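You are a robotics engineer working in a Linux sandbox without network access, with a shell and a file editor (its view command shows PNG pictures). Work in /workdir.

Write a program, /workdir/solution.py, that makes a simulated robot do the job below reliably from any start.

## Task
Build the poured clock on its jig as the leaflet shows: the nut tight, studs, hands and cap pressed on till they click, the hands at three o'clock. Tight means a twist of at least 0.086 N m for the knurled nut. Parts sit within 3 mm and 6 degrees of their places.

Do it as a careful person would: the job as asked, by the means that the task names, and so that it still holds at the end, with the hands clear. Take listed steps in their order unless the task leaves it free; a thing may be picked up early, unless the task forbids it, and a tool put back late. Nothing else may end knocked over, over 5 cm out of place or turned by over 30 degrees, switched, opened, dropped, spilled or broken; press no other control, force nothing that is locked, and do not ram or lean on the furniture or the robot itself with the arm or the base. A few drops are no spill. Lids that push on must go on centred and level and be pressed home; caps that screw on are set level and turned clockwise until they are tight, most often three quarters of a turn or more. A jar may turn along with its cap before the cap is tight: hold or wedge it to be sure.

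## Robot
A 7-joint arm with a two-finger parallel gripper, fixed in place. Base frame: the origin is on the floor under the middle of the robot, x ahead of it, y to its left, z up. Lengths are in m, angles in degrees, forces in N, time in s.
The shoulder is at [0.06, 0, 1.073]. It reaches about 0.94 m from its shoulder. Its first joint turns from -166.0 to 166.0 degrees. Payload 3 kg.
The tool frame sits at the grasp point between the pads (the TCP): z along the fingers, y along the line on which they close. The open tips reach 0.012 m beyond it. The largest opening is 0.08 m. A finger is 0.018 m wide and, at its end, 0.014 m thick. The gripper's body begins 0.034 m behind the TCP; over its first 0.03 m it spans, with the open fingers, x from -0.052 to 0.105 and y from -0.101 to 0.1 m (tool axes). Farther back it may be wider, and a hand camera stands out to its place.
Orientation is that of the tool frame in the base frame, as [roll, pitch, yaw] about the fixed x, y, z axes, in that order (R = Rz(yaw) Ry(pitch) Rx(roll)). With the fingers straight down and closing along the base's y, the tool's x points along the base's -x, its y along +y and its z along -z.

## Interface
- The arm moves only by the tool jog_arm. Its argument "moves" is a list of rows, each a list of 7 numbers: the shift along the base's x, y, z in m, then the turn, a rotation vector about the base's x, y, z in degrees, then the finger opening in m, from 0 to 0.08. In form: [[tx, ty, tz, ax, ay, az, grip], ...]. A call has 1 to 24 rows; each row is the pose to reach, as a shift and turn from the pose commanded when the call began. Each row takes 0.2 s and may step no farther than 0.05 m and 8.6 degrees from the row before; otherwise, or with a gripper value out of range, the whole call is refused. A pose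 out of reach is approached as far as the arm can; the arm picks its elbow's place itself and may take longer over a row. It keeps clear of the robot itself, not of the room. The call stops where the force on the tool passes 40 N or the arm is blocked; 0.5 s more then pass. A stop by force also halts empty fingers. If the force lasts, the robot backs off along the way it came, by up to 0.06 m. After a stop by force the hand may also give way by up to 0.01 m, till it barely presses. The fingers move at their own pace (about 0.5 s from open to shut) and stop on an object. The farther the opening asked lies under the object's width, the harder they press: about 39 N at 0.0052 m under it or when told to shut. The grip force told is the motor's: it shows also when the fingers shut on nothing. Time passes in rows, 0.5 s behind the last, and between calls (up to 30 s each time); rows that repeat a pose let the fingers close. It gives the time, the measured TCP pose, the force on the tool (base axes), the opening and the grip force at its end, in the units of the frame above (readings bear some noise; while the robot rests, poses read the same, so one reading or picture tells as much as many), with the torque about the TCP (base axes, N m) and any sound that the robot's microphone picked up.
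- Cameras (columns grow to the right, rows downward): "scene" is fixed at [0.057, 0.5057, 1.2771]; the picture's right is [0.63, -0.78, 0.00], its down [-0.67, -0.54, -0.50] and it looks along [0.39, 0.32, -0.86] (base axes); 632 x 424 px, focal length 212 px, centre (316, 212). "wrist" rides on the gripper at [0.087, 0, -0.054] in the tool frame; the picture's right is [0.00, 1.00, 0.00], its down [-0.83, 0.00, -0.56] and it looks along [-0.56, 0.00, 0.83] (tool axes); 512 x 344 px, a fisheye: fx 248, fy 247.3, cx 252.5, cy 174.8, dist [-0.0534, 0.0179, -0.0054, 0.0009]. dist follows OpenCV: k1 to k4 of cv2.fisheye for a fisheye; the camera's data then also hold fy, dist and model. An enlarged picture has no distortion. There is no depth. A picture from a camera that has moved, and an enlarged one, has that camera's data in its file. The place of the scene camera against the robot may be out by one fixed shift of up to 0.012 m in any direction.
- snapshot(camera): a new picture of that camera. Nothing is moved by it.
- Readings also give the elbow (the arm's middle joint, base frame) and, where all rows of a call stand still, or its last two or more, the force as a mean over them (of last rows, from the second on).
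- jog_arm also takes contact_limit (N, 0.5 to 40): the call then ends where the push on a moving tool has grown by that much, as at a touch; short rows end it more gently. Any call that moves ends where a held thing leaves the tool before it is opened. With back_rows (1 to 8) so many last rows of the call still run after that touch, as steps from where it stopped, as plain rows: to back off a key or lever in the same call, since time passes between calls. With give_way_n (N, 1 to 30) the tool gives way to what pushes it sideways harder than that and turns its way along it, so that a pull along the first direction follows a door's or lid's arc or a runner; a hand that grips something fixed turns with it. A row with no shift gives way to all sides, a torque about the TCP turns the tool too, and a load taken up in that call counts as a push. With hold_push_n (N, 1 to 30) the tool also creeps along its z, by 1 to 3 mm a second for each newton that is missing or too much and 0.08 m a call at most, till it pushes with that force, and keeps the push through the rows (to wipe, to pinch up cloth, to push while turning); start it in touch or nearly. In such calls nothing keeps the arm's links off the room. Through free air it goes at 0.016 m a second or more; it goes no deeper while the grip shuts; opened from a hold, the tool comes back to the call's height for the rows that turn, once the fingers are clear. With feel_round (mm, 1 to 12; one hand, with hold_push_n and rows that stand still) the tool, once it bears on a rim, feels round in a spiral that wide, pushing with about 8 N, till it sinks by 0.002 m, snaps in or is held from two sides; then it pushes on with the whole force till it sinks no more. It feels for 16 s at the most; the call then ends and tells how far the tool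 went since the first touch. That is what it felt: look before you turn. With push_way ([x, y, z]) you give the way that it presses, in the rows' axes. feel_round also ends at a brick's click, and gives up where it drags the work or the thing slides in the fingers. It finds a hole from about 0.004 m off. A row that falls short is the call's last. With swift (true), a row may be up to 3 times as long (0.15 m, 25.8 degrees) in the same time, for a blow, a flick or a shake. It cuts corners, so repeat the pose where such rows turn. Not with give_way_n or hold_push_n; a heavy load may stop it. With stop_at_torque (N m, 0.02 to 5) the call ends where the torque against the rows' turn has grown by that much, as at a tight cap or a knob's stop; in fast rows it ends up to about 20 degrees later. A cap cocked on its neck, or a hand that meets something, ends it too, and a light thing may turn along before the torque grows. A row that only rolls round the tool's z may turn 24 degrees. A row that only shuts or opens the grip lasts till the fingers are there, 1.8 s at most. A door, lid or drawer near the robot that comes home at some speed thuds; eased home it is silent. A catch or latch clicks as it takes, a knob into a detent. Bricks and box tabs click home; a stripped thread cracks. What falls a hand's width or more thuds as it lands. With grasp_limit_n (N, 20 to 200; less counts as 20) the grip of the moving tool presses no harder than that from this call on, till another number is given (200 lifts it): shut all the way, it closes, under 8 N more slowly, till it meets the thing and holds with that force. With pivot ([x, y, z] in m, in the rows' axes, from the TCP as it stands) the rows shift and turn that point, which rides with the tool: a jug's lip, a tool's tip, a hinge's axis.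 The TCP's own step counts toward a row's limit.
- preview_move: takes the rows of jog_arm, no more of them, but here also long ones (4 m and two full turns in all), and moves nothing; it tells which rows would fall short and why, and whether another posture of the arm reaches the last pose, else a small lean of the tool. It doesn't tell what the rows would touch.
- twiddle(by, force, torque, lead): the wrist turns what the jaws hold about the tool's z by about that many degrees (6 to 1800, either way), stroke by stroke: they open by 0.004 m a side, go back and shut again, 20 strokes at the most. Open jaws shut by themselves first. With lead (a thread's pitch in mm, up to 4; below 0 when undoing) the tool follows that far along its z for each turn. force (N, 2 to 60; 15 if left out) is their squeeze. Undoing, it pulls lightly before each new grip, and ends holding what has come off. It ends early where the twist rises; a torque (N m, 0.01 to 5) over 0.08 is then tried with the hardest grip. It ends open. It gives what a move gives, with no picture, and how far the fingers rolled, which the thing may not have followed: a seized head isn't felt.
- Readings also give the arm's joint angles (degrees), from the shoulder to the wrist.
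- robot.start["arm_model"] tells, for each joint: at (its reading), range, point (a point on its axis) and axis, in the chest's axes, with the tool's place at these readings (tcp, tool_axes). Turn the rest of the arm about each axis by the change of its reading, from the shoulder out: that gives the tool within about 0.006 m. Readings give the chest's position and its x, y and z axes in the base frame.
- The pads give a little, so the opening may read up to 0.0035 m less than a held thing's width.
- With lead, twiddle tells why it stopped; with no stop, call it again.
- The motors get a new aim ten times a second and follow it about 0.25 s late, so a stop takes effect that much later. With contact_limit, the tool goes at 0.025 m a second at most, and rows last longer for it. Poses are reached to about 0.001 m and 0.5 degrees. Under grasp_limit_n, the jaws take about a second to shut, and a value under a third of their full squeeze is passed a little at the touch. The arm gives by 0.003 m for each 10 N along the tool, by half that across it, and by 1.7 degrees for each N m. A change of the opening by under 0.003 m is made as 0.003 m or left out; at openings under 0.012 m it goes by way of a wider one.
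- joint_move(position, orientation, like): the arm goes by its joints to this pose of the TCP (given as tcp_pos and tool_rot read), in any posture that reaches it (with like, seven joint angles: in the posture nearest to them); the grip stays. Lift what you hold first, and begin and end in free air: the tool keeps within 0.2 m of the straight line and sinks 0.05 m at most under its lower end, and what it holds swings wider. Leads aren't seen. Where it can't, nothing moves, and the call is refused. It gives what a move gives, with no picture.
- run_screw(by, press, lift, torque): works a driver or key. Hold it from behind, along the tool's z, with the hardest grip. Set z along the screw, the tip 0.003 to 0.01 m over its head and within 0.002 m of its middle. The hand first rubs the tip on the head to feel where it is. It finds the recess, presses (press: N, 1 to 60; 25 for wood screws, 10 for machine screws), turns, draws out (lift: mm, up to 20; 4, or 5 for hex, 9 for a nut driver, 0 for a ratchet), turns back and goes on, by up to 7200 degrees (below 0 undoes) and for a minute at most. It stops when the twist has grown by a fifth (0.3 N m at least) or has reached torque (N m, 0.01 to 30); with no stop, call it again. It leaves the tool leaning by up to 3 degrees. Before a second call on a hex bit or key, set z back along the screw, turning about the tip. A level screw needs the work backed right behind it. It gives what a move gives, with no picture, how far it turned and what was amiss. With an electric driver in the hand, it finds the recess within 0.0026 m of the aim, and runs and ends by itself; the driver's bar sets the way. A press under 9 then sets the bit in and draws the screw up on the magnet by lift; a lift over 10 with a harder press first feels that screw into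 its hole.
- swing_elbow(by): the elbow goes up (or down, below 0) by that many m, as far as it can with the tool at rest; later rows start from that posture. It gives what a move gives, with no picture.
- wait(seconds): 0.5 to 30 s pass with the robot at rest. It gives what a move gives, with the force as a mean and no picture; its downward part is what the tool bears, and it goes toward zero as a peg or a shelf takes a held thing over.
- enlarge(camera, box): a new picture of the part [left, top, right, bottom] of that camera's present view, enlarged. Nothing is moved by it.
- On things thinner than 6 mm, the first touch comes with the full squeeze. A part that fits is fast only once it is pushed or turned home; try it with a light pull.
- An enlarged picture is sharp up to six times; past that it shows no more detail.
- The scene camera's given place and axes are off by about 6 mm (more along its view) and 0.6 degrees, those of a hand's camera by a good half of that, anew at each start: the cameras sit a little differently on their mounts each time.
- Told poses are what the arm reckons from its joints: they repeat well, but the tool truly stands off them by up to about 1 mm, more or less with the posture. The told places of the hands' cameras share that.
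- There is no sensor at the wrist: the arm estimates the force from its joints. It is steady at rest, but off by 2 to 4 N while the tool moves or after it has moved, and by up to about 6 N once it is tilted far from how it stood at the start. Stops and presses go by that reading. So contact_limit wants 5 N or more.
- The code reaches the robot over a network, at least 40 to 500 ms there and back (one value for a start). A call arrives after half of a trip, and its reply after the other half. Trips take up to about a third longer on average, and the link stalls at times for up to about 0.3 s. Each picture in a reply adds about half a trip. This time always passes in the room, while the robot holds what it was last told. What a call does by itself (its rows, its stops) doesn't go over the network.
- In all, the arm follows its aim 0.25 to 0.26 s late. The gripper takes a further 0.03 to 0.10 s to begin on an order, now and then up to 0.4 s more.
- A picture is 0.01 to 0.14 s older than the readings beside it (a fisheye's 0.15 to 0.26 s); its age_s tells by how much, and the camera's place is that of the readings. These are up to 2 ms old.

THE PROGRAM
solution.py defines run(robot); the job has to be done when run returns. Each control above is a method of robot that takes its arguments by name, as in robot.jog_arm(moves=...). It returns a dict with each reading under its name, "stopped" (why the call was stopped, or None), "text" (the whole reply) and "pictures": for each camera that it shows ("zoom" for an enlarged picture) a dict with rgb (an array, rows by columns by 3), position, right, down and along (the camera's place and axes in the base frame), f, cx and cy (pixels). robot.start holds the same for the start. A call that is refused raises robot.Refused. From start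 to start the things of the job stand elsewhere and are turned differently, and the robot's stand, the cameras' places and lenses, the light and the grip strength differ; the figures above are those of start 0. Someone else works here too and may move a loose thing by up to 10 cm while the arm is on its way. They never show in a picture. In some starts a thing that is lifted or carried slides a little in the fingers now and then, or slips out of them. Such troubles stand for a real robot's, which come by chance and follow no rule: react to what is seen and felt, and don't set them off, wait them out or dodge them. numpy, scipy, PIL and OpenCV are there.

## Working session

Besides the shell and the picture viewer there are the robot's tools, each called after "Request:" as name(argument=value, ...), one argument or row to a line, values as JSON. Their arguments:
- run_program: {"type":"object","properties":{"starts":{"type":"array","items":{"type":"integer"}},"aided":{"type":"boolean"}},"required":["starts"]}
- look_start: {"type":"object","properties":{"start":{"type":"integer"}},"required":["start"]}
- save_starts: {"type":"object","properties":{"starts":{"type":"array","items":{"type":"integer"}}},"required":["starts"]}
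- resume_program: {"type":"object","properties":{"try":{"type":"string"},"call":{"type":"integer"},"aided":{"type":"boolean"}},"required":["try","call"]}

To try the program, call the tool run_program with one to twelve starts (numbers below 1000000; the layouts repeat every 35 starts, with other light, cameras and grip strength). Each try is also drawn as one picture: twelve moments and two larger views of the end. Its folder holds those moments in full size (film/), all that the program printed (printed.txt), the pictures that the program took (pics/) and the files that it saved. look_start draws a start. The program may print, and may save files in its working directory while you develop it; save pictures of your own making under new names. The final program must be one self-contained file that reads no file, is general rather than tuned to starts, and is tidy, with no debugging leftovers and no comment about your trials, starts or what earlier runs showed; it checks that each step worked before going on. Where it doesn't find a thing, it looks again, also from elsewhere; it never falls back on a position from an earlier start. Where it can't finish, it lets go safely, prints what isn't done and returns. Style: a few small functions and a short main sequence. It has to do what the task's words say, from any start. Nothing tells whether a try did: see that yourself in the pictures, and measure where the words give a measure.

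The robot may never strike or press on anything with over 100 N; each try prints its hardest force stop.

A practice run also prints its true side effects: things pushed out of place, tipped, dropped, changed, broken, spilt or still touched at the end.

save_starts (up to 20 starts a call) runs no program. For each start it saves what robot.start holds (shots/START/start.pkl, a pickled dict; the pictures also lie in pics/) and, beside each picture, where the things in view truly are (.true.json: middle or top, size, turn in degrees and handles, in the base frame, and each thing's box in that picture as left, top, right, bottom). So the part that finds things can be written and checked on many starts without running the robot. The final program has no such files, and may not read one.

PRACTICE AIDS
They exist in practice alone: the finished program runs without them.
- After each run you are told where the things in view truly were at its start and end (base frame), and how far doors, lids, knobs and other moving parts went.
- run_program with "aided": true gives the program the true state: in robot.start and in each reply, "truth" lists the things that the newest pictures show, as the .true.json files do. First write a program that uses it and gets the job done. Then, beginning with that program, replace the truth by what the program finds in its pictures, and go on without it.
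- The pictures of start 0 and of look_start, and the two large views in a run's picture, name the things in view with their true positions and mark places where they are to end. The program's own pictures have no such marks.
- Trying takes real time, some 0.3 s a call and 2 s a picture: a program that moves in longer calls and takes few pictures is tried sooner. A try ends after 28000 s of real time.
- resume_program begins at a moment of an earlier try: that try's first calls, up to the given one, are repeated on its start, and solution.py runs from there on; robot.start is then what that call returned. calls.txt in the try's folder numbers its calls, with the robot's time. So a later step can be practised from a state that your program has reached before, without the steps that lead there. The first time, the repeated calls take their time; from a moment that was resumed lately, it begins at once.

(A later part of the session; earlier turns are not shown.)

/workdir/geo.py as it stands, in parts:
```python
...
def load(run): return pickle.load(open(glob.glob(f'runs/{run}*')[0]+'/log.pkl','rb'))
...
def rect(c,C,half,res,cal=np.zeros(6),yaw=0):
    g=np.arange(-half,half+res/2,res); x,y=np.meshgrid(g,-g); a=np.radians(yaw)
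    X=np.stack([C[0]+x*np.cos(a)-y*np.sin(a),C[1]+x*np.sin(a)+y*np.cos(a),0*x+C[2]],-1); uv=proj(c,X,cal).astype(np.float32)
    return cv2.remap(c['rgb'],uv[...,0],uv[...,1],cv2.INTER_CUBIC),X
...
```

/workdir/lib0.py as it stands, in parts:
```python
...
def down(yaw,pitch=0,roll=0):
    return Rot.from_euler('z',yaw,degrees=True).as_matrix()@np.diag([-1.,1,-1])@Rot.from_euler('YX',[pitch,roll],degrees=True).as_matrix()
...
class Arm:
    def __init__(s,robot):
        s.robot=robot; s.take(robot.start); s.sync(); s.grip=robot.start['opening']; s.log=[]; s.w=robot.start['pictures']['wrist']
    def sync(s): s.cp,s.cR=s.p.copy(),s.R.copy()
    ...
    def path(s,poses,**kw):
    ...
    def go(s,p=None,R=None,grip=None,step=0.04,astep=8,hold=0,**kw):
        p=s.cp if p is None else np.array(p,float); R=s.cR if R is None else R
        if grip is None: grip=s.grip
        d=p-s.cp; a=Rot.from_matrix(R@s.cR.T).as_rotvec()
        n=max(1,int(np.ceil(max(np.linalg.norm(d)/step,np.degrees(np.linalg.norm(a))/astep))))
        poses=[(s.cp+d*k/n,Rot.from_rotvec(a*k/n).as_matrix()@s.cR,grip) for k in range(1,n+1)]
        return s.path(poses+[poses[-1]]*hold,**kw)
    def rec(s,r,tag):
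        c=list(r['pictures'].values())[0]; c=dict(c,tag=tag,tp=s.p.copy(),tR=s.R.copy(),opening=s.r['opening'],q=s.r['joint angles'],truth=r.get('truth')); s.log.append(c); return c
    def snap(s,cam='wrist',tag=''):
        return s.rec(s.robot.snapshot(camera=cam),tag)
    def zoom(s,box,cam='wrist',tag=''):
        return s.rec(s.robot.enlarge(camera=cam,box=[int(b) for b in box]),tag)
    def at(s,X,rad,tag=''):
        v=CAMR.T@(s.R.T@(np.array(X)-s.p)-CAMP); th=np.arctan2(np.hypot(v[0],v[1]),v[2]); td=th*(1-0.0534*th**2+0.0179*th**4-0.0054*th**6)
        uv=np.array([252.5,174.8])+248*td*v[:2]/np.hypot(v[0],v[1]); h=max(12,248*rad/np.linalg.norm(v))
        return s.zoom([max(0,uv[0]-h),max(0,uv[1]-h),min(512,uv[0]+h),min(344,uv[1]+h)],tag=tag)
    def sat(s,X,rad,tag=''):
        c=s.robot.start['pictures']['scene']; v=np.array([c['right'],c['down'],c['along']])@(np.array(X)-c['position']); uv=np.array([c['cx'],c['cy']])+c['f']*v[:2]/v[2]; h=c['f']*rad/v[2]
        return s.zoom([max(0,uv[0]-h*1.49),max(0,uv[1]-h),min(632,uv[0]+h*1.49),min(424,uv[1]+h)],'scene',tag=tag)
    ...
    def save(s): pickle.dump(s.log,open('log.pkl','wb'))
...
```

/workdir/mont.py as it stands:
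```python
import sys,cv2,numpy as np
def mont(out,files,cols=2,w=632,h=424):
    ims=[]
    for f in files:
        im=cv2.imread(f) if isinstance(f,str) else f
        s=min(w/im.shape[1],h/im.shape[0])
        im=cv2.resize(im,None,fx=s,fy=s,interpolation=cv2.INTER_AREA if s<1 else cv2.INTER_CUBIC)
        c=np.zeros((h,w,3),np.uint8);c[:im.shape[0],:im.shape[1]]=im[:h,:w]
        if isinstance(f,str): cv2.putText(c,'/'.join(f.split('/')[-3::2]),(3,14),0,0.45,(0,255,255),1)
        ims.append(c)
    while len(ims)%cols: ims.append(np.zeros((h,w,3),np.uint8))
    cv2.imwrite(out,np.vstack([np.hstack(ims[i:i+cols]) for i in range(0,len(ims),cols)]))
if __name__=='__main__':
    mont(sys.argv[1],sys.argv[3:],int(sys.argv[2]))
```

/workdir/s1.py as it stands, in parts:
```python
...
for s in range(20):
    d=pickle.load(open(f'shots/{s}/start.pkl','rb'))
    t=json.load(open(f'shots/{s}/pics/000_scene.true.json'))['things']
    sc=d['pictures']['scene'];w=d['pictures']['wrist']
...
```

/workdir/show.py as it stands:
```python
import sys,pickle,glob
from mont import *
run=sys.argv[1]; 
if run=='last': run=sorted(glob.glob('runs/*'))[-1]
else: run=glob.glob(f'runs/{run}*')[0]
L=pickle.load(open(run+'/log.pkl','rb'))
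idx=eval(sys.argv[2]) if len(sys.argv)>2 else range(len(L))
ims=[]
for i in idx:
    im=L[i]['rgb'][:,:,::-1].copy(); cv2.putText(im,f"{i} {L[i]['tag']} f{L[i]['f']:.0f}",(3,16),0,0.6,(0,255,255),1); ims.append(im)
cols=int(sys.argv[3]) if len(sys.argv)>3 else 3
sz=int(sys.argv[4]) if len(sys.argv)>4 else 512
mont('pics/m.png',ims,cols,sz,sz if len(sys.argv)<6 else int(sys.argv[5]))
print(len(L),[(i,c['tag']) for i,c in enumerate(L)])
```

View /workdir/pics/m.png

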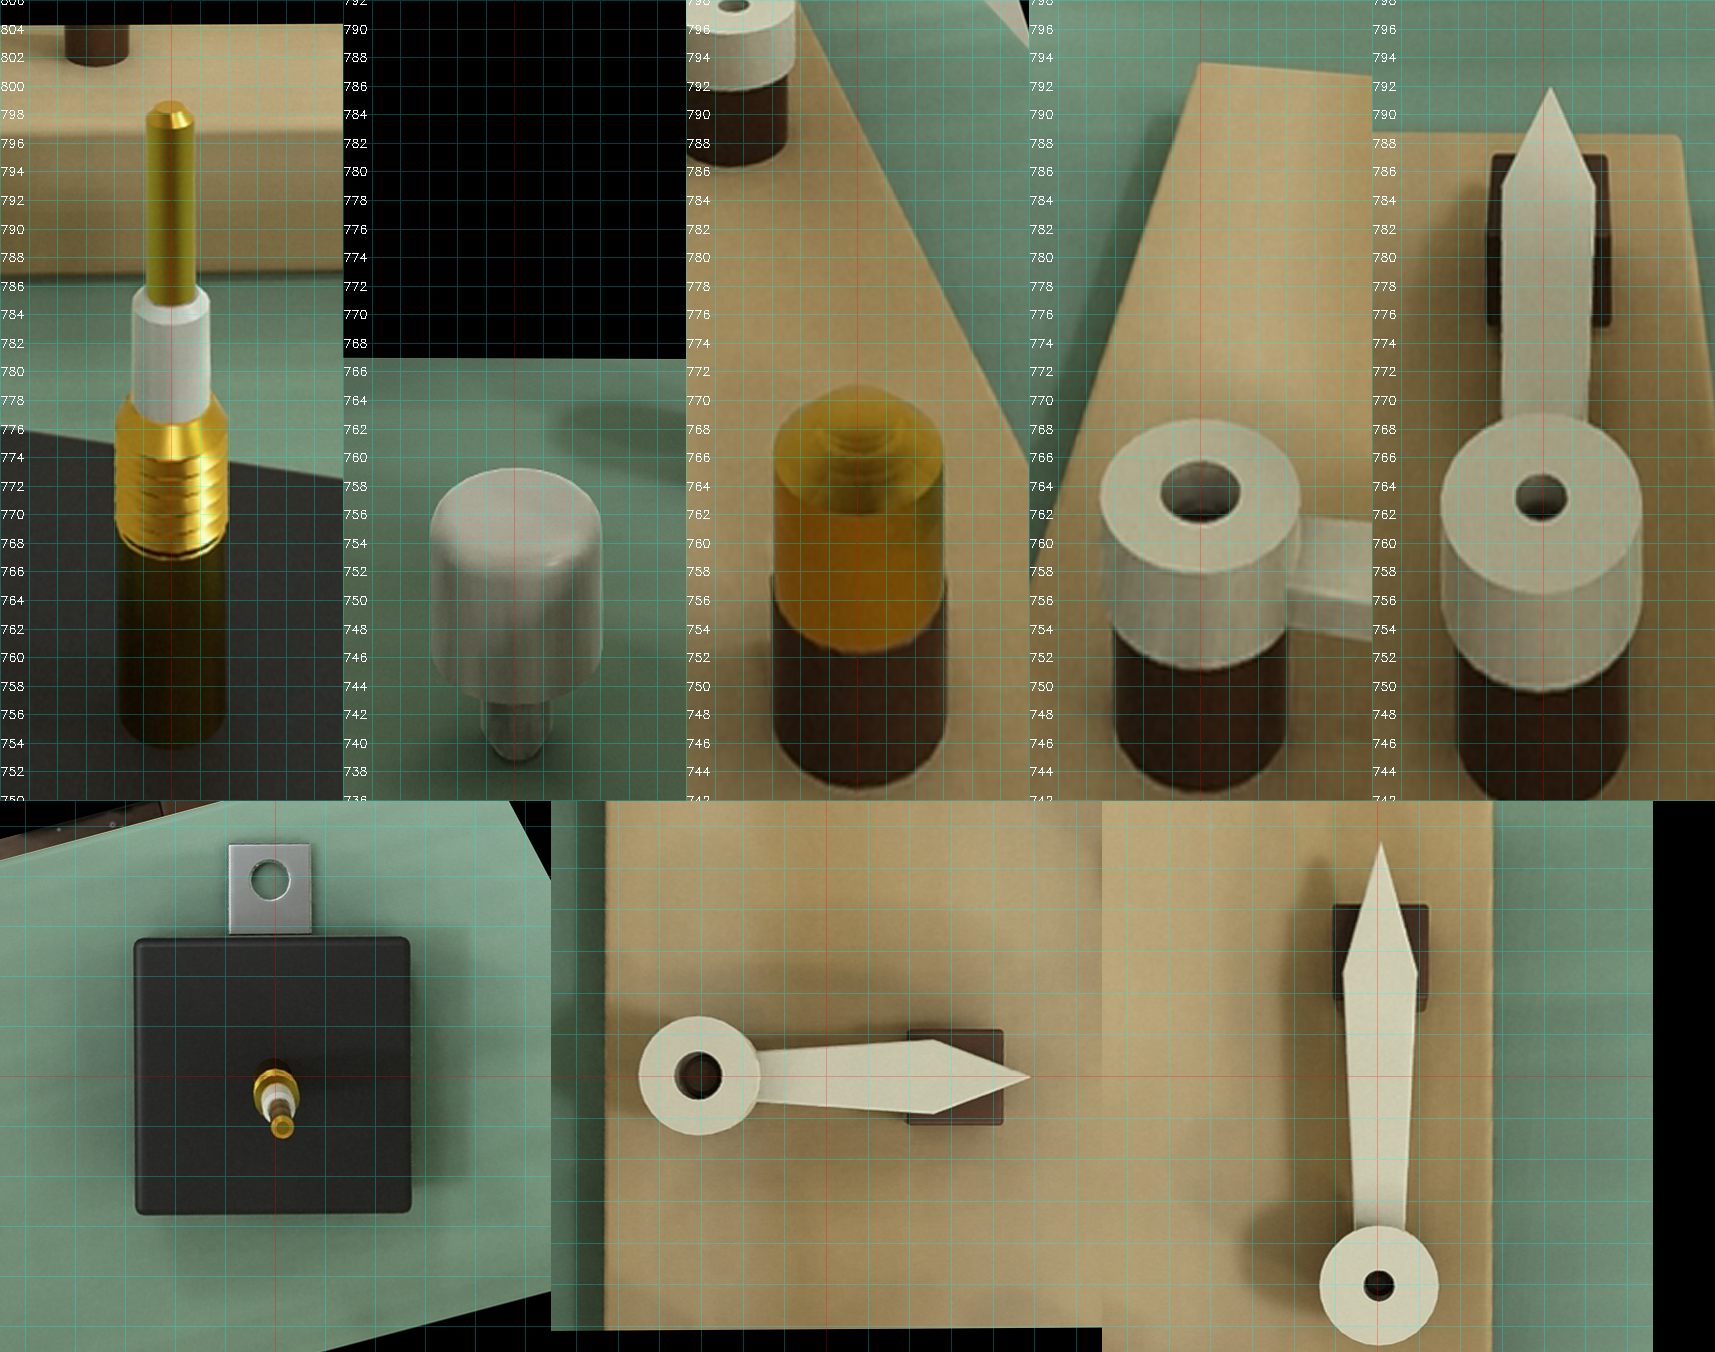

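```bash
cd /workdir
cat > lay.py <<'E'
from geo import *
import json
from mont import mont
ims=[];out={}
for s in range(20):
    d=pickle.load(open(f'shots/{s}/start.pkl','rb')); c=d['pictures']['scene']; T=json.load(open(f'shots/{s}/pics/000_scene.true.json'))['things']
    f=[t for t in T if 'heart' in t['name']][0]; rw=[t for t in T if 'rubber' in t['name']][0]
    C=(np.array(f['centre'])+rw['centre'])/2; C[2]=0.756; yaw=rw['yaw']-180
    im,X=rect(c,C,0.6,0.002,yaw=yaw); v=cv2.GaussianBlur(im,(0,0),1).astype(float)+1
    wood=((v[...,0]-v[...,1])/v.sum(2)>0.01)&((v[...,1]-v[...,2])/v.sum(2)>0.05)&(v[...,0]>90)
    wood=cv2.morphologyEx(wood.astype(np.uint8),cv2.MORPH_CLOSE,np.ones((3,3)))
    best=None
    for k in cv2.findContours(wood,cv2.RETR_EXTERNAL,cv2.CHAIN_APPROX_SIMPLE)[0]:
        (x,y),(w,h),a=cv2.minAreaRect(k); e=abs(min(w,h)*2-170)+abs(max(w,h)*2-190)+np.hypot(x-280,y-290)*0.3
        if best is None or e<best[0]: best=(e,x,y,(a+45)%90-45,cv2.boxPoints(((x,y),(w,h),a)))
    J=X[int(best[2]),int(best[1])]; jy=yaw-best[3]; im=im[:,:,::-1].copy(); cv2.polylines(im,[best[4].astype(int)],True,(0,0,255))
    Rz=Rot.from_euler('z',jy,degrees=True).as_matrix(); b=((np.array([0.06,0,0])-J)@Rz)[:2]
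    cv2.putText(im,str(s),(5,130),0,1,(0,255,255),2); ims.append(im[100:500])
    mv=[t for t in T if 'movement' in t['name']][0]
    print(s,'jig',J[:2].round(3),round(jy),'face rel',((np.array(f['centre'])-J)@Rz)[:2].round(3),round((f['yaw']-jy+180)%360-180),'base rel',b.round(3),'mv',((np.array(mv['centre'])-J)@Rz)[:2].round(3),'rw',((np.array(rw['centre'])-J)@Rz)[:2].round(3),round(yaw-jy))
    out[s]=dict(J=J,jy=jy,F=np.array(f['centre']),fy=f['yaw'],model=d['arm_model'],q=d['joint angles'])
pickle.dump(out,open('lay.pkl','wb')); mont('pics/m.png',ims,4,480,320)
E
python3 lay.py
```

```text
0 jig [0.301 0.516] -45 face rel [-0.222  0.002] -16 base rel [ 0.194 -0.536] mv [ 0.035 -0.184] rw [ 0.324 -0.153] -4
1 jig [0.279 0.693] -45 face rel [-0.206 -0.027] -18 base rel [ 0.336 -0.644] mv [ 0.159 -0.152] rw [ 0.333 -0.103] 11
2 jig [0.698 0.249] -90 face rel [-0.211 -0.042] -39 base rel [ 0.253 -0.637] mv [ 0.    -0.182] rw [ 0.316 -0.203] -1
3 jig [0.64  0.129] -90 face rel [-0.229  0.002] 17 base rel [ 0.127 -0.581] mv [ 0.11  -0.166] rw [ 0.303 -0.153] -2
4 jig [0.263 0.491] -44 face rel [-0.289 -0.02 ] -24 base rel [ 0.195 -0.494] mv [-0.059 -0.144] rw [ 0.357 -0.164] 0
5 jig [0.308 0.596] -45 face rel [-0.293 -0.051] -3 base rel [ 0.242 -0.599] mv [ 0.002 -0.167] rw [ 0.314 -0.159] -9
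6 jig [0.644 0.221] -90 face rel [-0.281 -0.068] -1 base rel [ 0.225 -0.582] mv [-0.085 -0.172] rw [ 0.338 -0.191] -3
7 jig [0.677 0.144] -90 face rel [-0.298 -0.009] -10 base rel [ 0.145 -0.616] mv [-0.041 -0.165] rw [ 0.332 -0.047] 9
8 jig [ 0.594 -0.233] -134 face rel [-0.257 -0.065] 24 base rel [ 0.2   -0.547] mv [-0.001 -0.168] rw [ 0.333 -0.193] 2
9 jig [0.261 0.544] -45 face rel [-0.203 -0.008] 2 base rel [ 0.245 -0.526] mv [-0.008 -0.152] rw [ 0.345 -0.097] 1
10 jig [0.762 0.204] -91 face rel [-0.267 -0.029] -24 base rel [ 0.214 -0.699] mv [ 0.057 -0.192] rw [ 0.325 -0.178] -6
11 jig [0.262 0.547] -45 face rel [-0.25  -0.079] -8 base rel [ 0.244 -0.529] mv [-0.045 -0.16 ] rw [ 0.336 -0.127] 5
12 jig [0.263 0.628] -45 face rel [-0.201  0.038] -2 base rel [ 0.297 -0.589] mv [-0.237 -0.137] rw [ 0.352 -0.187] 3
13 jig [0.242 0.606] -45 face rel [-0.245 -0.057] -38 base rel [ 0.297 -0.559] mv [-0.013 -0.183] rw [ 0.313 -0.171] -3
14 jig [0.271 0.485] -45 face rel [-0.288  0.007] 0 base rel [ 0.193 -0.492] mv [-0.043 -0.173] rw [ 0.324 -0.039] 1
15 jig [0.156 0.584] -46 face rel [-0.249 -0.024] 2 base rel [ 0.349 -0.478] mv [ 0.143 -0.125] rw [ 0.348 -0.128] 6
16 jig [0.571 0.253] -90 face rel [-0.266  0.027] 2 base rel [ 0.252 -0.511] mv [-0.278 -0.143] rw [ 0.316 -0.152] -1
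17 jig [0.275 0.705] -45 face rel [-0.216 -0.064] -13 base rel [ 0.348 -0.651] mv [ 0.027 -0.179] rw [ 0.334 -0.195] -5
18 jig [ 0.575 -0.166] -135 face rel [-0.181 -0.057] -25 base rel [ 0.249 -0.48 ] mv [ 0.04  -0.157] rw [ 0.313 -0.051] -7
19 jig [0.275 0.622] -45 face rel [-0.296 -0.054] 17 base rel [ 0.286 -0.592] mv [ 0.043 -0.169] rw [ 0.312 -0.08 ] -5
```

View /workdir/pics/m.png

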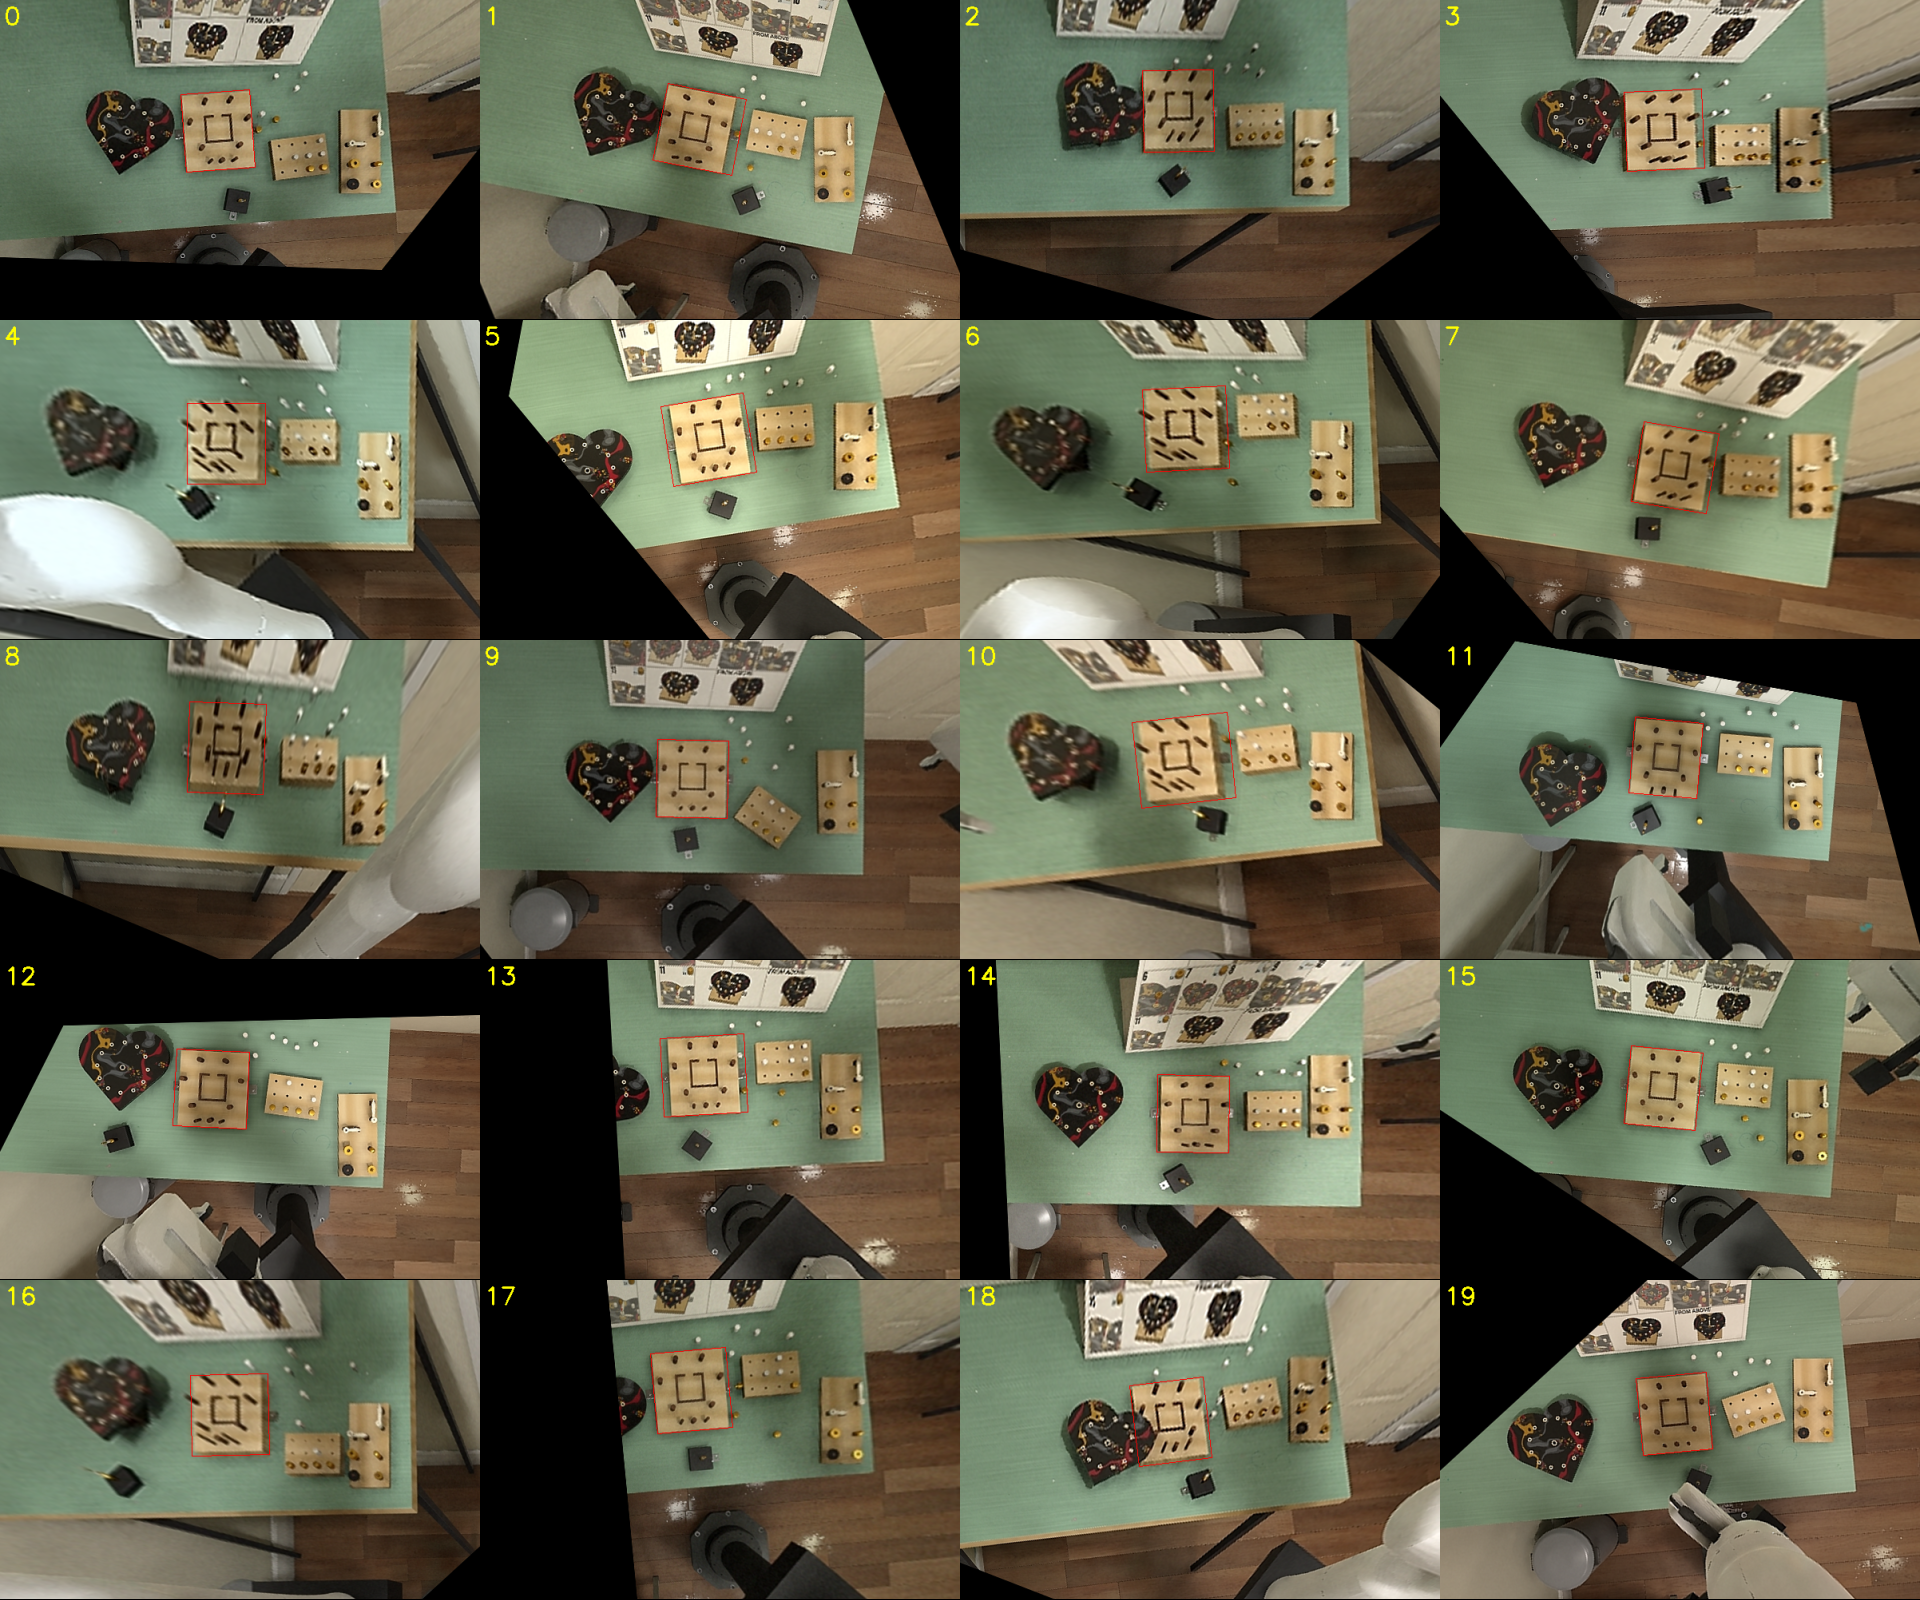

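```bash
cd /workdir; cat > ik.py <<'E'
from geo import *
class Kin:
    def __init__(s,m):
        s.at=np.radians(m['at']); s.lim=np.radians(m['range']); s.pt=np.array(m['point'])+[0,0,1.073]; s.ax=np.array(m['axis']); s.ax/=np.linalg.norm(s.ax,axis=1)[:,None]; s.tcp=np.array(m['tcp'])+[0,0,1.073]; s.R=np.array(m['tool_axes']).T
    def fk(s,q):
        R=np.eye(3);t=np.zeros(3);P=[];A=[]
        for i in range(7):
            P.append(R@s.pt[i]+t);A.append(R@s.ax[i]); Ri=cv2.Rodrigues(s.ax[i]*(q[i]-s.at[i]))[0]; t=t+R@(s.pt[i]-Ri@s.pt[i]); R=R@Ri
        return R@s.tcp+t,R@s.R,np.array(P),np.array(A)
    def ik(s,p,R,q,n=60,null=0.0):
        q=q.copy(); mid=s.lim.mean(1); half=(s.lim[:,1]-s.lim[:,0])/2
        for it in range(n):
            x,Q,P,A=s.fk(q); e=np.r_[p-x,0.3*cv2.Rodrigues(R@Q.T)[0][:,0]]; J=np.r_[np.cross(A,x-P).T,0.3*A.T]
            Ji=J.T@np.linalg.inv(J@J.T+1e-4*np.eye(6)); dq=Ji@e
            if it<n-5: dq+=null*(np.eye(7)-Ji@J)@(-((q-mid)/half)**5)
            q=np.clip(q+dq*min(1,0.5/(abs(dq).max()+1e-9)),s.lim[:,0],s.lim[:,1])
            if np.linalg.norm(e)<1e-4 and null==0: break
        return q,np.linalg.norm(e)
def side(yaw,a,s):
    z=np.array([np.cos(np.radians(yaw))*np.cos(np.radians(a)),np.sin(np.radians(yaw))*np.cos(np.radians(a)),-np.sin(np.radians(a))]); x=s*np.array([-np.sin(np.radians(yaw)),np.cos(np.radians(yaw)),0]); return np.array([x,np.cross(z,x),z]).T
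if __name__=='__main__':
    lay=pickle.load(open('lay.pkl','rb')); rng=np.random.default_rng(0)
    for st,l in lay.items():
        K=Kin(l['model'])
        def up(y): return np.array([-np.sin(np.radians(y)),np.cos(np.radians(y)),0])
        for sd in (1,-1):
            F=l['F']-0.09*up(l['fy']); J=l['J']-0.088*up(l['jy'])
            ps=[([*F[:2],0.93],side(l['fy']+90,45,sd)),([*F[:2],0.79],side(l['fy']+90,45,sd)),([*F[:2],0.83],side(l['fy']+90,22,sd)),([*F[:2],0.87],side(l['fy']+90,12,sd))]
            Rs=[side(l['fy']+90+((l['jy']-l['fy']+180)%360-180)*t,12,sd) for t in (0.33,0.66)]
            ps+=[([*(F+(J-F)*t)[:2],0.87],R) for t,R in zip((0.33,0.66),Rs)]+[([*J[:2],0.85],side(l['jy']+90,12,sd)),([*J[:2],0.81],side(l['jy']+90,42,sd))]
            best=None
            for k in range(10):
                q=np.radians(l['q'])+rng.normal(size=7)*0.8*(k>0); q=np.clip(q,K.lim[:,0],K.lim[:,1]); qs=[];E=0
                for p,R in ps:
                    q,e=K.ik(np.array(p),R,q,30,0.3); qs.append(q); E=max(E,e)
                    if E>0.003: break
                qs=np.array(qs); m=np.degrees(np.minimum(qs-K.lim[:,0],K.lim[:,1]-qs).min())-E*5000
                if best is None or m>best[0]: best=(m,E,qs)
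            print(st,sd,round(best[0]),round(best[1],3),len(best[2]),np.degrees(best[2][[1 if len(best[2])>1 else 0,-1]]).round().astype(int).tolist())
E
time python3 ik.py
```

```text
0 1 -169 0.034 1 [[-9, -93, 95, 116, 70, 48, 119], [-9, -93, 95, 116, 70, 48, 119]]
0 -1 19 0.0 8 [[78, 41, 20, 110, -89, 51, 46], [46, 20, 23, 143, -140, 36, 66]]
1 1 -535 0.107 1 [[-35, -99, 81, 76, 71, 64, 119], [-35, -99, 81, 76, 71, 64, 119]]
1 -1 30 0.0 8 [[88, 63, 17, 69, -75, 58, 26], [73, 36, 5, 112, -115, 28, 48]]
2 1 -919 0.184 1 [[-81, -99, 75, 76, 69, 79, 119], [-81, -99, 75, 76, 69, 79, 119]]
2 -1 24 0.0 8 [[67, 62, -20, 72, -33, 57, 26], [25, 31, 0, 120, -130, 24, 60]]
3 1 -121 0.024 1 [[-164, -16, -164, 126, -116, 13, -147], [-164, -16, -164, 126, -116, 13, -147]]
3 -1 6 0.0 8 [[11, 36, 22, 120, -139, 26, 51], [-18, 24, 31, 139, -150, 33, 62]]
4 1 16 0.0 8 [[72, 56, 45, 98, -91, 78, -132], [67, 16, 8, 148, -139, 35, -107]]
4 -1 16 0.0 8 [[101, 45, 8, 99, -67, 56, 44], [49, 17, 24, 149, -139, 38, 69]]
5 1 -69 0.014 1 [[-15, -88, 97, 103, 68, 42, 119], [-15, -88, 97, 103, 68, 42, 119]]
5 -1 21 0.0 8 [[99, 47, 1, 96, -79, 38, 34], [55, 28, 17, 129, -132, 32, 58]]
6 1 25 0.0 8 [[61, 41, -9, 107, -82, 31, -140], [45, 26, -19, 130, -139, 23, -103]]
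6 -1 24 0.0 8 [[86, 49, -37, 109, -59, 16, 32], [23, 25, 3, 131, -136, 29, 66]]
7 1 -123 0.025 2 [[-71, -94, 110, 100, 74, 29, 119], [-71, -94, 110, 100, 74, 29, 119]]
7 -1 10 0.0 8 [[70, 49, -29, 102, -60, 21, 29], [-7, 27, 21, 131, -147, 29, 62]]
8 1 20 0.0 8 [[8, 32, -5, 121, -135, 21, -114], [6, 23, -23, 137, -143, 25, -98]]
8 -1 17 0.0 8 [[-8, 32, 11, 123, -133, 26, 57], [-35, 21, 16, 140, -139, 34, 66]]
9 1 23 0.0 8 [[-38, -53, 127, 118, -65, 0, -140], [-53, -33, 133, 134, -141, 16, -84]]
9 -1 25 0.0 8 [[85, 36, 10, 116, -102, 36, 48], [55, 22, 21, 140, -131, 38, 63]]
10 1 -561 0.112 1 [[-87, -99, 80, 75, 71, 65, 119], [-87, -99, 80, 75, 71, 65, 119]]
10 -1 16 0.0 8 [[72, 69, -38, 72, -16, 39, 5], [10, 36, 8, 111, -133, 22, 53]]
11 1 -214 0.043 1 [[2, -95, 93, 117, 71, 51, 119], [2, -95, 93, 117, 71, 51, 119]]
11 -1 26 0.0 8 [[100, 38, 7, 112, -81, 46, 46], [54, 22, 22, 140, -131, 38, 62]]
12 1 20 0.0 8 [[-124, -62, -133, 92, -111, 59, -154], [-139, -35, -142, 127, -126, 43, -133]]
12 -1 29 0.0 8 [[116, 55, -31, 94, -53, 16, 19], [66, 29, 12, 125, -123, 32, 56]]
13 1 24 0.0 8 [[96, 68, 24, 60, -68, 82, -141], [75, 26, 5, 130, -123, 32, -119]]
13 -1 25 0.0 8 [[96, 68, 23, 60, -67, 81, 39], [63, 27, 17, 130, -124, 36, 57]]
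14 1 15 0.0 8 [[-124, -51, -132, 114, -111, 62, -140], [-143, -18, -145, 150, -139, 41, -114]]
14 -1 17 0.0 8 [[-31, -56, 128, 120, -30, 3, 14], [-61, -22, 139, 146, -145, 25, 92]]
15 1 33 0.0 8 [[97, 47, 13, 97, -84, 47, -143], [77, 24, 15, 135, -113, 41, -121]]
15 -1 33 0.0 8 [[100, 47, 11, 97, -82, 46, 36], [67, 25, 25, 136, -114, 44, 58]]
16 1 27 0.0 8 [[56, 43, -4, 103, -86, 31, -142], [63, 23, -27, 139, -132, 26, -101]]
16 -1 26 0.0 8 [[95, 58, -48, 109, -30, 6, 9], [44, 20, -9, 140, -130, 31, 72]]
17 1 -440 0.088 1 [[-29, -99, 84, 82, 71, 60, 119], [-29, -99, 84, 82, 71, 60, 119]]
17 -1 31 0.0 8 [[87, 60, 21, 75, -81, 57, 28], [74, 37, 4, 110, -113, 27, 46]]
18 1 24 0.0 8 [[-111, -55, 128, 120, -9, 29, -162], [-128, -35, 124, 139, -140, 14, -76]]
18 -1 23 0.0 8 [[77, 65, -58, 120, 15, 29, 1], [13, 19, -21, 144, -130, 30, 77]]
19 1 -102 0.02 5 [[148, 73, -49, 98, 69, 3, 95], [148, 74, -46, 111, 67, -33, 105]]
19 -1 27 0.0 8 [[102, 47, -7, 96, -93, 20, 34], [63, 29, 14, 126, -125, 33, 56]]
real	0m49.344s
user	0m49.244s
sys	0m0.224s
```

```bash
cd /workdir; cat >> lib0.py <<'E'
Z=np.array([0,0,1.])
def unit(d): return np.array([np.cos(np.radians(d)),np.sin(np.radians(d)),0])
def scoop(C,up,a,w,zc=-0.006):
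    u=unit(up); z=np.cos(np.radians(a))*u-np.sin(np.radians(a))*Z; x=unit(up-90); y=np.cross(z,x); n=y if y[2]>0 else -y
    return C-zc*z+w/2*n,np.array([x,y,z]).T,w
def brief(a,t=''):
    r=a.r; print(t,r['time_s'],a.p,'F',r.get('mean force',r['force']),'M',r['moment'],'w',r['opening'],r['grip_force'],[round(x) for x in r['joint angles']],r['stopped'],[l for l in r['text'].split('\n') if 'ound' in l or 'hear' in l])
    for t in r.get('truth',[]):
        if 'heart' in t['name']: print('     ',t['centre'],t['yaw'],t['tilt'],t['foot_top_z'])
E
cat lib0.py > solution.py; cat >> solution.py <<'E'
def run(robot):
    a=Arm(robot)
    H=np.array([0.1499,0.677,0.772]); up=29.3; u=unit(up)
    def C(th): return H+0.04*u+0.1434*(-np.cos(np.radians(th))*u+np.sin(np.radians(th))*Z)
    def shot(t): 
        brief(a,t); a.sat(H+[0,0,0.02],0.16,t); a.snap(tag=t)
    a.go([0.25,0.5,1.0],down(45))
    p,R,w=scoop(C(0)-0.04*u-0.002*Z,up,45,0.08)
    a.go(p+0.12*Z,down(up+90)); brief(a)
    a.go(p+0.10*Z,R); brief(a)
    a.go(p+0.02*Z,R); a.go(p,R,step=0.005,contact_limit=8); brief(a)
    a.go(*scoop(C(0)-0.002*Z,up,45,0.08),step=0.005,hold=2); shot('under')
    a.path([scoop(C(12*k/12),up,45-15*k/12,0.08) for k in list(range(13))+[12,12]]); shot('12')
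    a.path([scoop(C(12+10*k/14),up,30-7*k/14,0.08-0.06*k/14) for k in list(range(15))+[14,14]]); shot('22')
    p,R,w=scoop(C(22),up,23,0.008)
    a.go(p,R,0.0,hold=5); shot('shut')
    a.go(p+0.05*Z,R,step=0.005,hold=3); shot('lift')
    a.go(p+0.06*Z,scoop(C(22),up,10,0.008)[1],step=0.005,astep=2,hold=3); shot('level')
    a.zoom([200,0,305,105]);a.zoom([200,90,305,195]);a.zoom([200,180,305,285]);a.zoom([100,0,400,344])
    robot.wait(seconds=20); a.go(hold=3); shot('later')
    a.save()
E
```

```text
(no output)
```

Request:
run_program(
  starts=[0],
  aided=true,
)

```text
start 0: the program ran to its end; ended at 62 s after 31 calls; force stops 0; side effects: none; picture: runs/007_start0/film.png
truly, at the start (base frame, m): clock movement middle [0.196, 0.361, 0.769], turned 120.0 degrees; heart clock face middle [0.145, 0.674, 0.776], turned -61.0 degrees; rubber washer middle [0.422, 0.179, 0.758], turned 131.0 degrees; brass washer middle [0.461, 0.133, 0.758], turned 131.0 degrees; gold hour stud middle [0.373, 0.443, 0.752], turned -68.0 degrees; gold hour stud middle [0.424, 0.426, 0.748], turned -3.0 degrees; gold hour stud middle [0.381, 0.284, 0.755], turned 138.0 degrees; gold hour stud middle [0.406, 0.261, 0.755], turned 138.0 degrees; white hour stud middle [0.411, 0.461, 0.748], turned 143.0 degrees; white hour stud middle [0.379, 0.33, 0.755], turned 138.0 degrees; white hour stud middle [0.403, 0.308, 0.755], turned 138.0 degrees; white hour stud middle [0.428, 0.286, 0.755], turned 138.0 degrees; white hour stud middle [0.516, 0.438, 0.748], turned -48.0 degrees; white hour stud middle [0.505, 0.496, 0.748], turned -2.0 degrees; white hour stud middle [0.557, 0.446, 0.748], turned 76.0 degrees; white hour stud middle [0.45, 0.311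, 0.755], turned 138.0 degrees
truly, at the end (base frame, m): clock movement middle [0.196, 0.361, 0.769], turned 120.0 degrees; heart clock face middle [0.164, 0.685, 0.776], turned -58.0 degrees; rubber washer middle [0.422, 0.179, 0.758], turned 131.0 degrees; brass washer middle [0.461, 0.133, 0.758], turned 131.0 degrees; gold hour stud middle [0.373, 0.443, 0.752], turned -68.0 degrees; gold hour stud middle [0.424, 0.426, 0.748], turned -3.0 degrees; gold hour stud middle [0.381, 0.284, 0.755], turned 138.0 degrees; gold hour stud middle [0.406, 0.261, 0.755], turned 138.0 degrees; white hour stud middle [0.379, 0.33, 0.755], turned 138.0 degrees; white hour stud middle [0.403, 0.308, 0.755], turned 138.0 degrees; white hour stud middle [0.428, 0.286, 0.755], turned 138.0 degrees; white hour stud middle [0.45, 0.311, 0.755], turned 138.0 degrees; knurled nut middle [0.46, 0.211, 0.761], turned 131.0 degrees; hour hand middle [0.505, 0.235, 0.76], turned -49.0 degrees; minute hand middle [0.577, 0.227, 0.76], turned -49.0 degrees; centre cap middle [0.499, 0.166, 0.763], turned 131.0 degrees
 6.5 [0.053  0.6222 0.9136] F [-0.7, -0.6, 0.0] M [0.0, 0.09, -0.1] w 0.08 0.0 [49, 32, 45, 109, -29, 51, -10] None []
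      [0.145, 0.674, 0.776] -61.0 0 [0.772, 0.78]
 8.5 [0.0536 0.6222 0.8941] F [0.3, -0.6, -0.3] M [0.12, -0.07, -0.09] w 0.08 0.0 [75, 27, 25, 117, -80, 53, 37] None []
      [0.145, 0.674, 0.776] -61.0 0 [0.772, 0.78]
 11.6 [0.0534 0.6228 0.7941] F [-1.2, -1.2, 0.5] M [0.11, 0.08, -0.11] w 0.08 0.1 [78, 40, 22, 112, -89, 52, 47] None []
      [0.145, 0.674, 0.776] -61.0 0 [0.772, 0.78]
under 14.4 [0.0885 0.6424 0.7936] F [-0.59, -1.37, 0.35] M [0.15, -0.08, -0.23] w 0.08 0.0 [76, 41, 20, 109, -90, 50, 44] None []
      [0.145, 0.674, 0.776] -61.0 0 [0.772, 0.78]
12 19.2 [0.0845 0.6402 0.8335] F [-0.71, -0.12, -0.54] M [0.14, 0.0, -0.39] w 0.08 0.1 [82, 38, 18, 112, -97, 62, 51] None []
      [0.151, 0.677, 0.784] -60.0 11 [0.759, 0.809]
22 24.4 [0.0768 0.6363 0.8325] F [-0.47, -0.96, 1.06] M [0.12, 0.08, -0.29] w 0.0203 0.0 [86, 39, 17, 112, -100, 69, 56] None []
      [0.164, 0.685, 0.776] -58.0 0 [0.772, 0.78]
shut 27.3 [0.0748 0.6347 0.8269] F [-1.09, -1.28, 0.77] M [0.39, 0.03, -0.17] w 0.0 27.8 [86, 40, 17, 112, -100, 70, 57] None []
      [0.164, 0.685, 0.776] -58.0 0 [0.772, 0.78]
lift 31.9 [0.075  0.6346 0.8771] F [-0.87, 0.51, 0.69] M [0.18, 0.08, -0.41] w 0.0 27.5 [85, 33, 18, 114, -98, 69, 53] None []
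      [0.164, 0.685, 0.776] -58.0 0 [0.772, 0.78]
level 35.8 [0.075  0.635  0.8871] F [-1.01, 0.77, 0.45] M [0.23, 0.04, -0.4] w 0.0 27.7 [90, 36, 15, 114, -103, 81, 58] None []
      [0.164, 0.685, 0.776] -58.0 0 [0.772, 0.78]
later 61.1 [0.075  0.635  0.8872] F [-0.96, 0.7, 0.4] M [0.22, 0.02, -0.37] w 0.0 27.6 [90, 36, 15, 114, -103, 81, 58] None []
      [0.164, 0.685, 0.776] -58.0 0 [0.772, 0.78]
```

```bash
cd /workdir; cat $(ls -d runs/* | tail -1)/printed.txt | cut -c1-300; python3 show.py last "range(16)" 4 480 340
```

```text
 6.5 [0.053  0.6222 0.9136] F [-0.7, -0.6, 0.0] M [0.0, 0.09, -0.1] w 0.08 0.0 [49, 32, 45, 109, -29, 51, -10] None []
      [0.145, 0.674, 0.776] -61.0 0 [0.772, 0.78]
 8.5 [0.0536 0.6222 0.8941] F [0.3, -0.6, -0.3] M [0.12, -0.07, -0.09] w 0.08 0.0 [75, 27, 25, 117, -80, 53, 37] None []
      [0.145, 0.674, 0.776] -61.0 0 [0.772, 0.78]
 11.6 [0.0534 0.6228 0.7941] F [-1.2, -1.2, 0.5] M [0.11, 0.08, -0.11] w 0.08 0.1 [78, 40, 22, 112, -89, 52, 47] None []
      [0.145, 0.674, 0.776] -61.0 0 [0.772, 0.78]
under 14.4 [0.0885 0.6424 0.7936] F [-0.59, -1.37, 0.35] M [0.15, -0.08, -0.23] w 0.08 0.0 [76, 41, 20, 109, -90, 50, 44] None []
      [0.145, 0.674, 0.776] -61.0 0 [0.772, 0.78]
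12 19.2 [0.0845 0.6402 0.8335] F [-0.71, -0.12, -0.54] M [0.14, 0.0, -0.39] w 0.08 0.1 [82, 38, 18, 112, -97, 62, 51] None []
      [0.151, 0.677, 0.784] -60.0 11 [0.759, 0.809]
22 24.4 [0.0768 0.6363 0.8325] F [-0.47, -0.96, 1.06] M [0.12, 0.08, -0.29] w 0.0203 0.0 [86, 39, 17, 112, -100, 69, 56] None []
      [0.164, 0.685, 0.776] -58.0 0 [0.772, 0.78]
shut 27.3 [0.0748 0.6347 0.8269] F [-1.09, -1.28, 0.77] M [0.39, 0.03, -0.17] w 0.0 27.8 [86, 40, 17, 112, -100, 70, 57] None []
      [0.164, 0.685, 0.776] -58.0 0 [0.772, 0.78]
lift 31.9 [0.075  0.6346 0.8771] F [-0.87, 0.51, 0.69] M [0.18, 0.08, -0.41] w 0.0 27.5 [85, 33, 18, 114, -98, 69, 53] None []
      [0.164, 0.685, 0.776] -58.0 0 [0.772, 0.78]
level 35.8 [0.075  0.635  0.8871] F [-1.01, 0.77, 0.45] M [0.23, 0.04, -0.4] w 0.0 27.7 [90, 36, 15, 114, -103, 81, 58] None []
      [0.164, 0.685, 0.776] -58.0 0 [0.772, 0.78]
later 61.1 [0.075  0.635  0.8872] F [-0.96, 0.7, 0.4] M [0.22, 0.02, -0.37] w 0.0 27.6 [90, 36, 15, 114, -103, 81, 58] None []
      [0.164, 0.685, 0.776] -58.0 0 [0.772, 0.78]
18 [(0, 'under'), (1, 'under'), (2, '12'), (3, '12'), (4, '22'), (5, '22'), (6, 'shut'), (7, 'shut'), (8, 'lift'), (9, 'lift'), (10, 'level'), (11, 'level'), (12, ''), (13, ''), (14, ''), (15, ''), (16, 'later'), (17, 'later')]
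```

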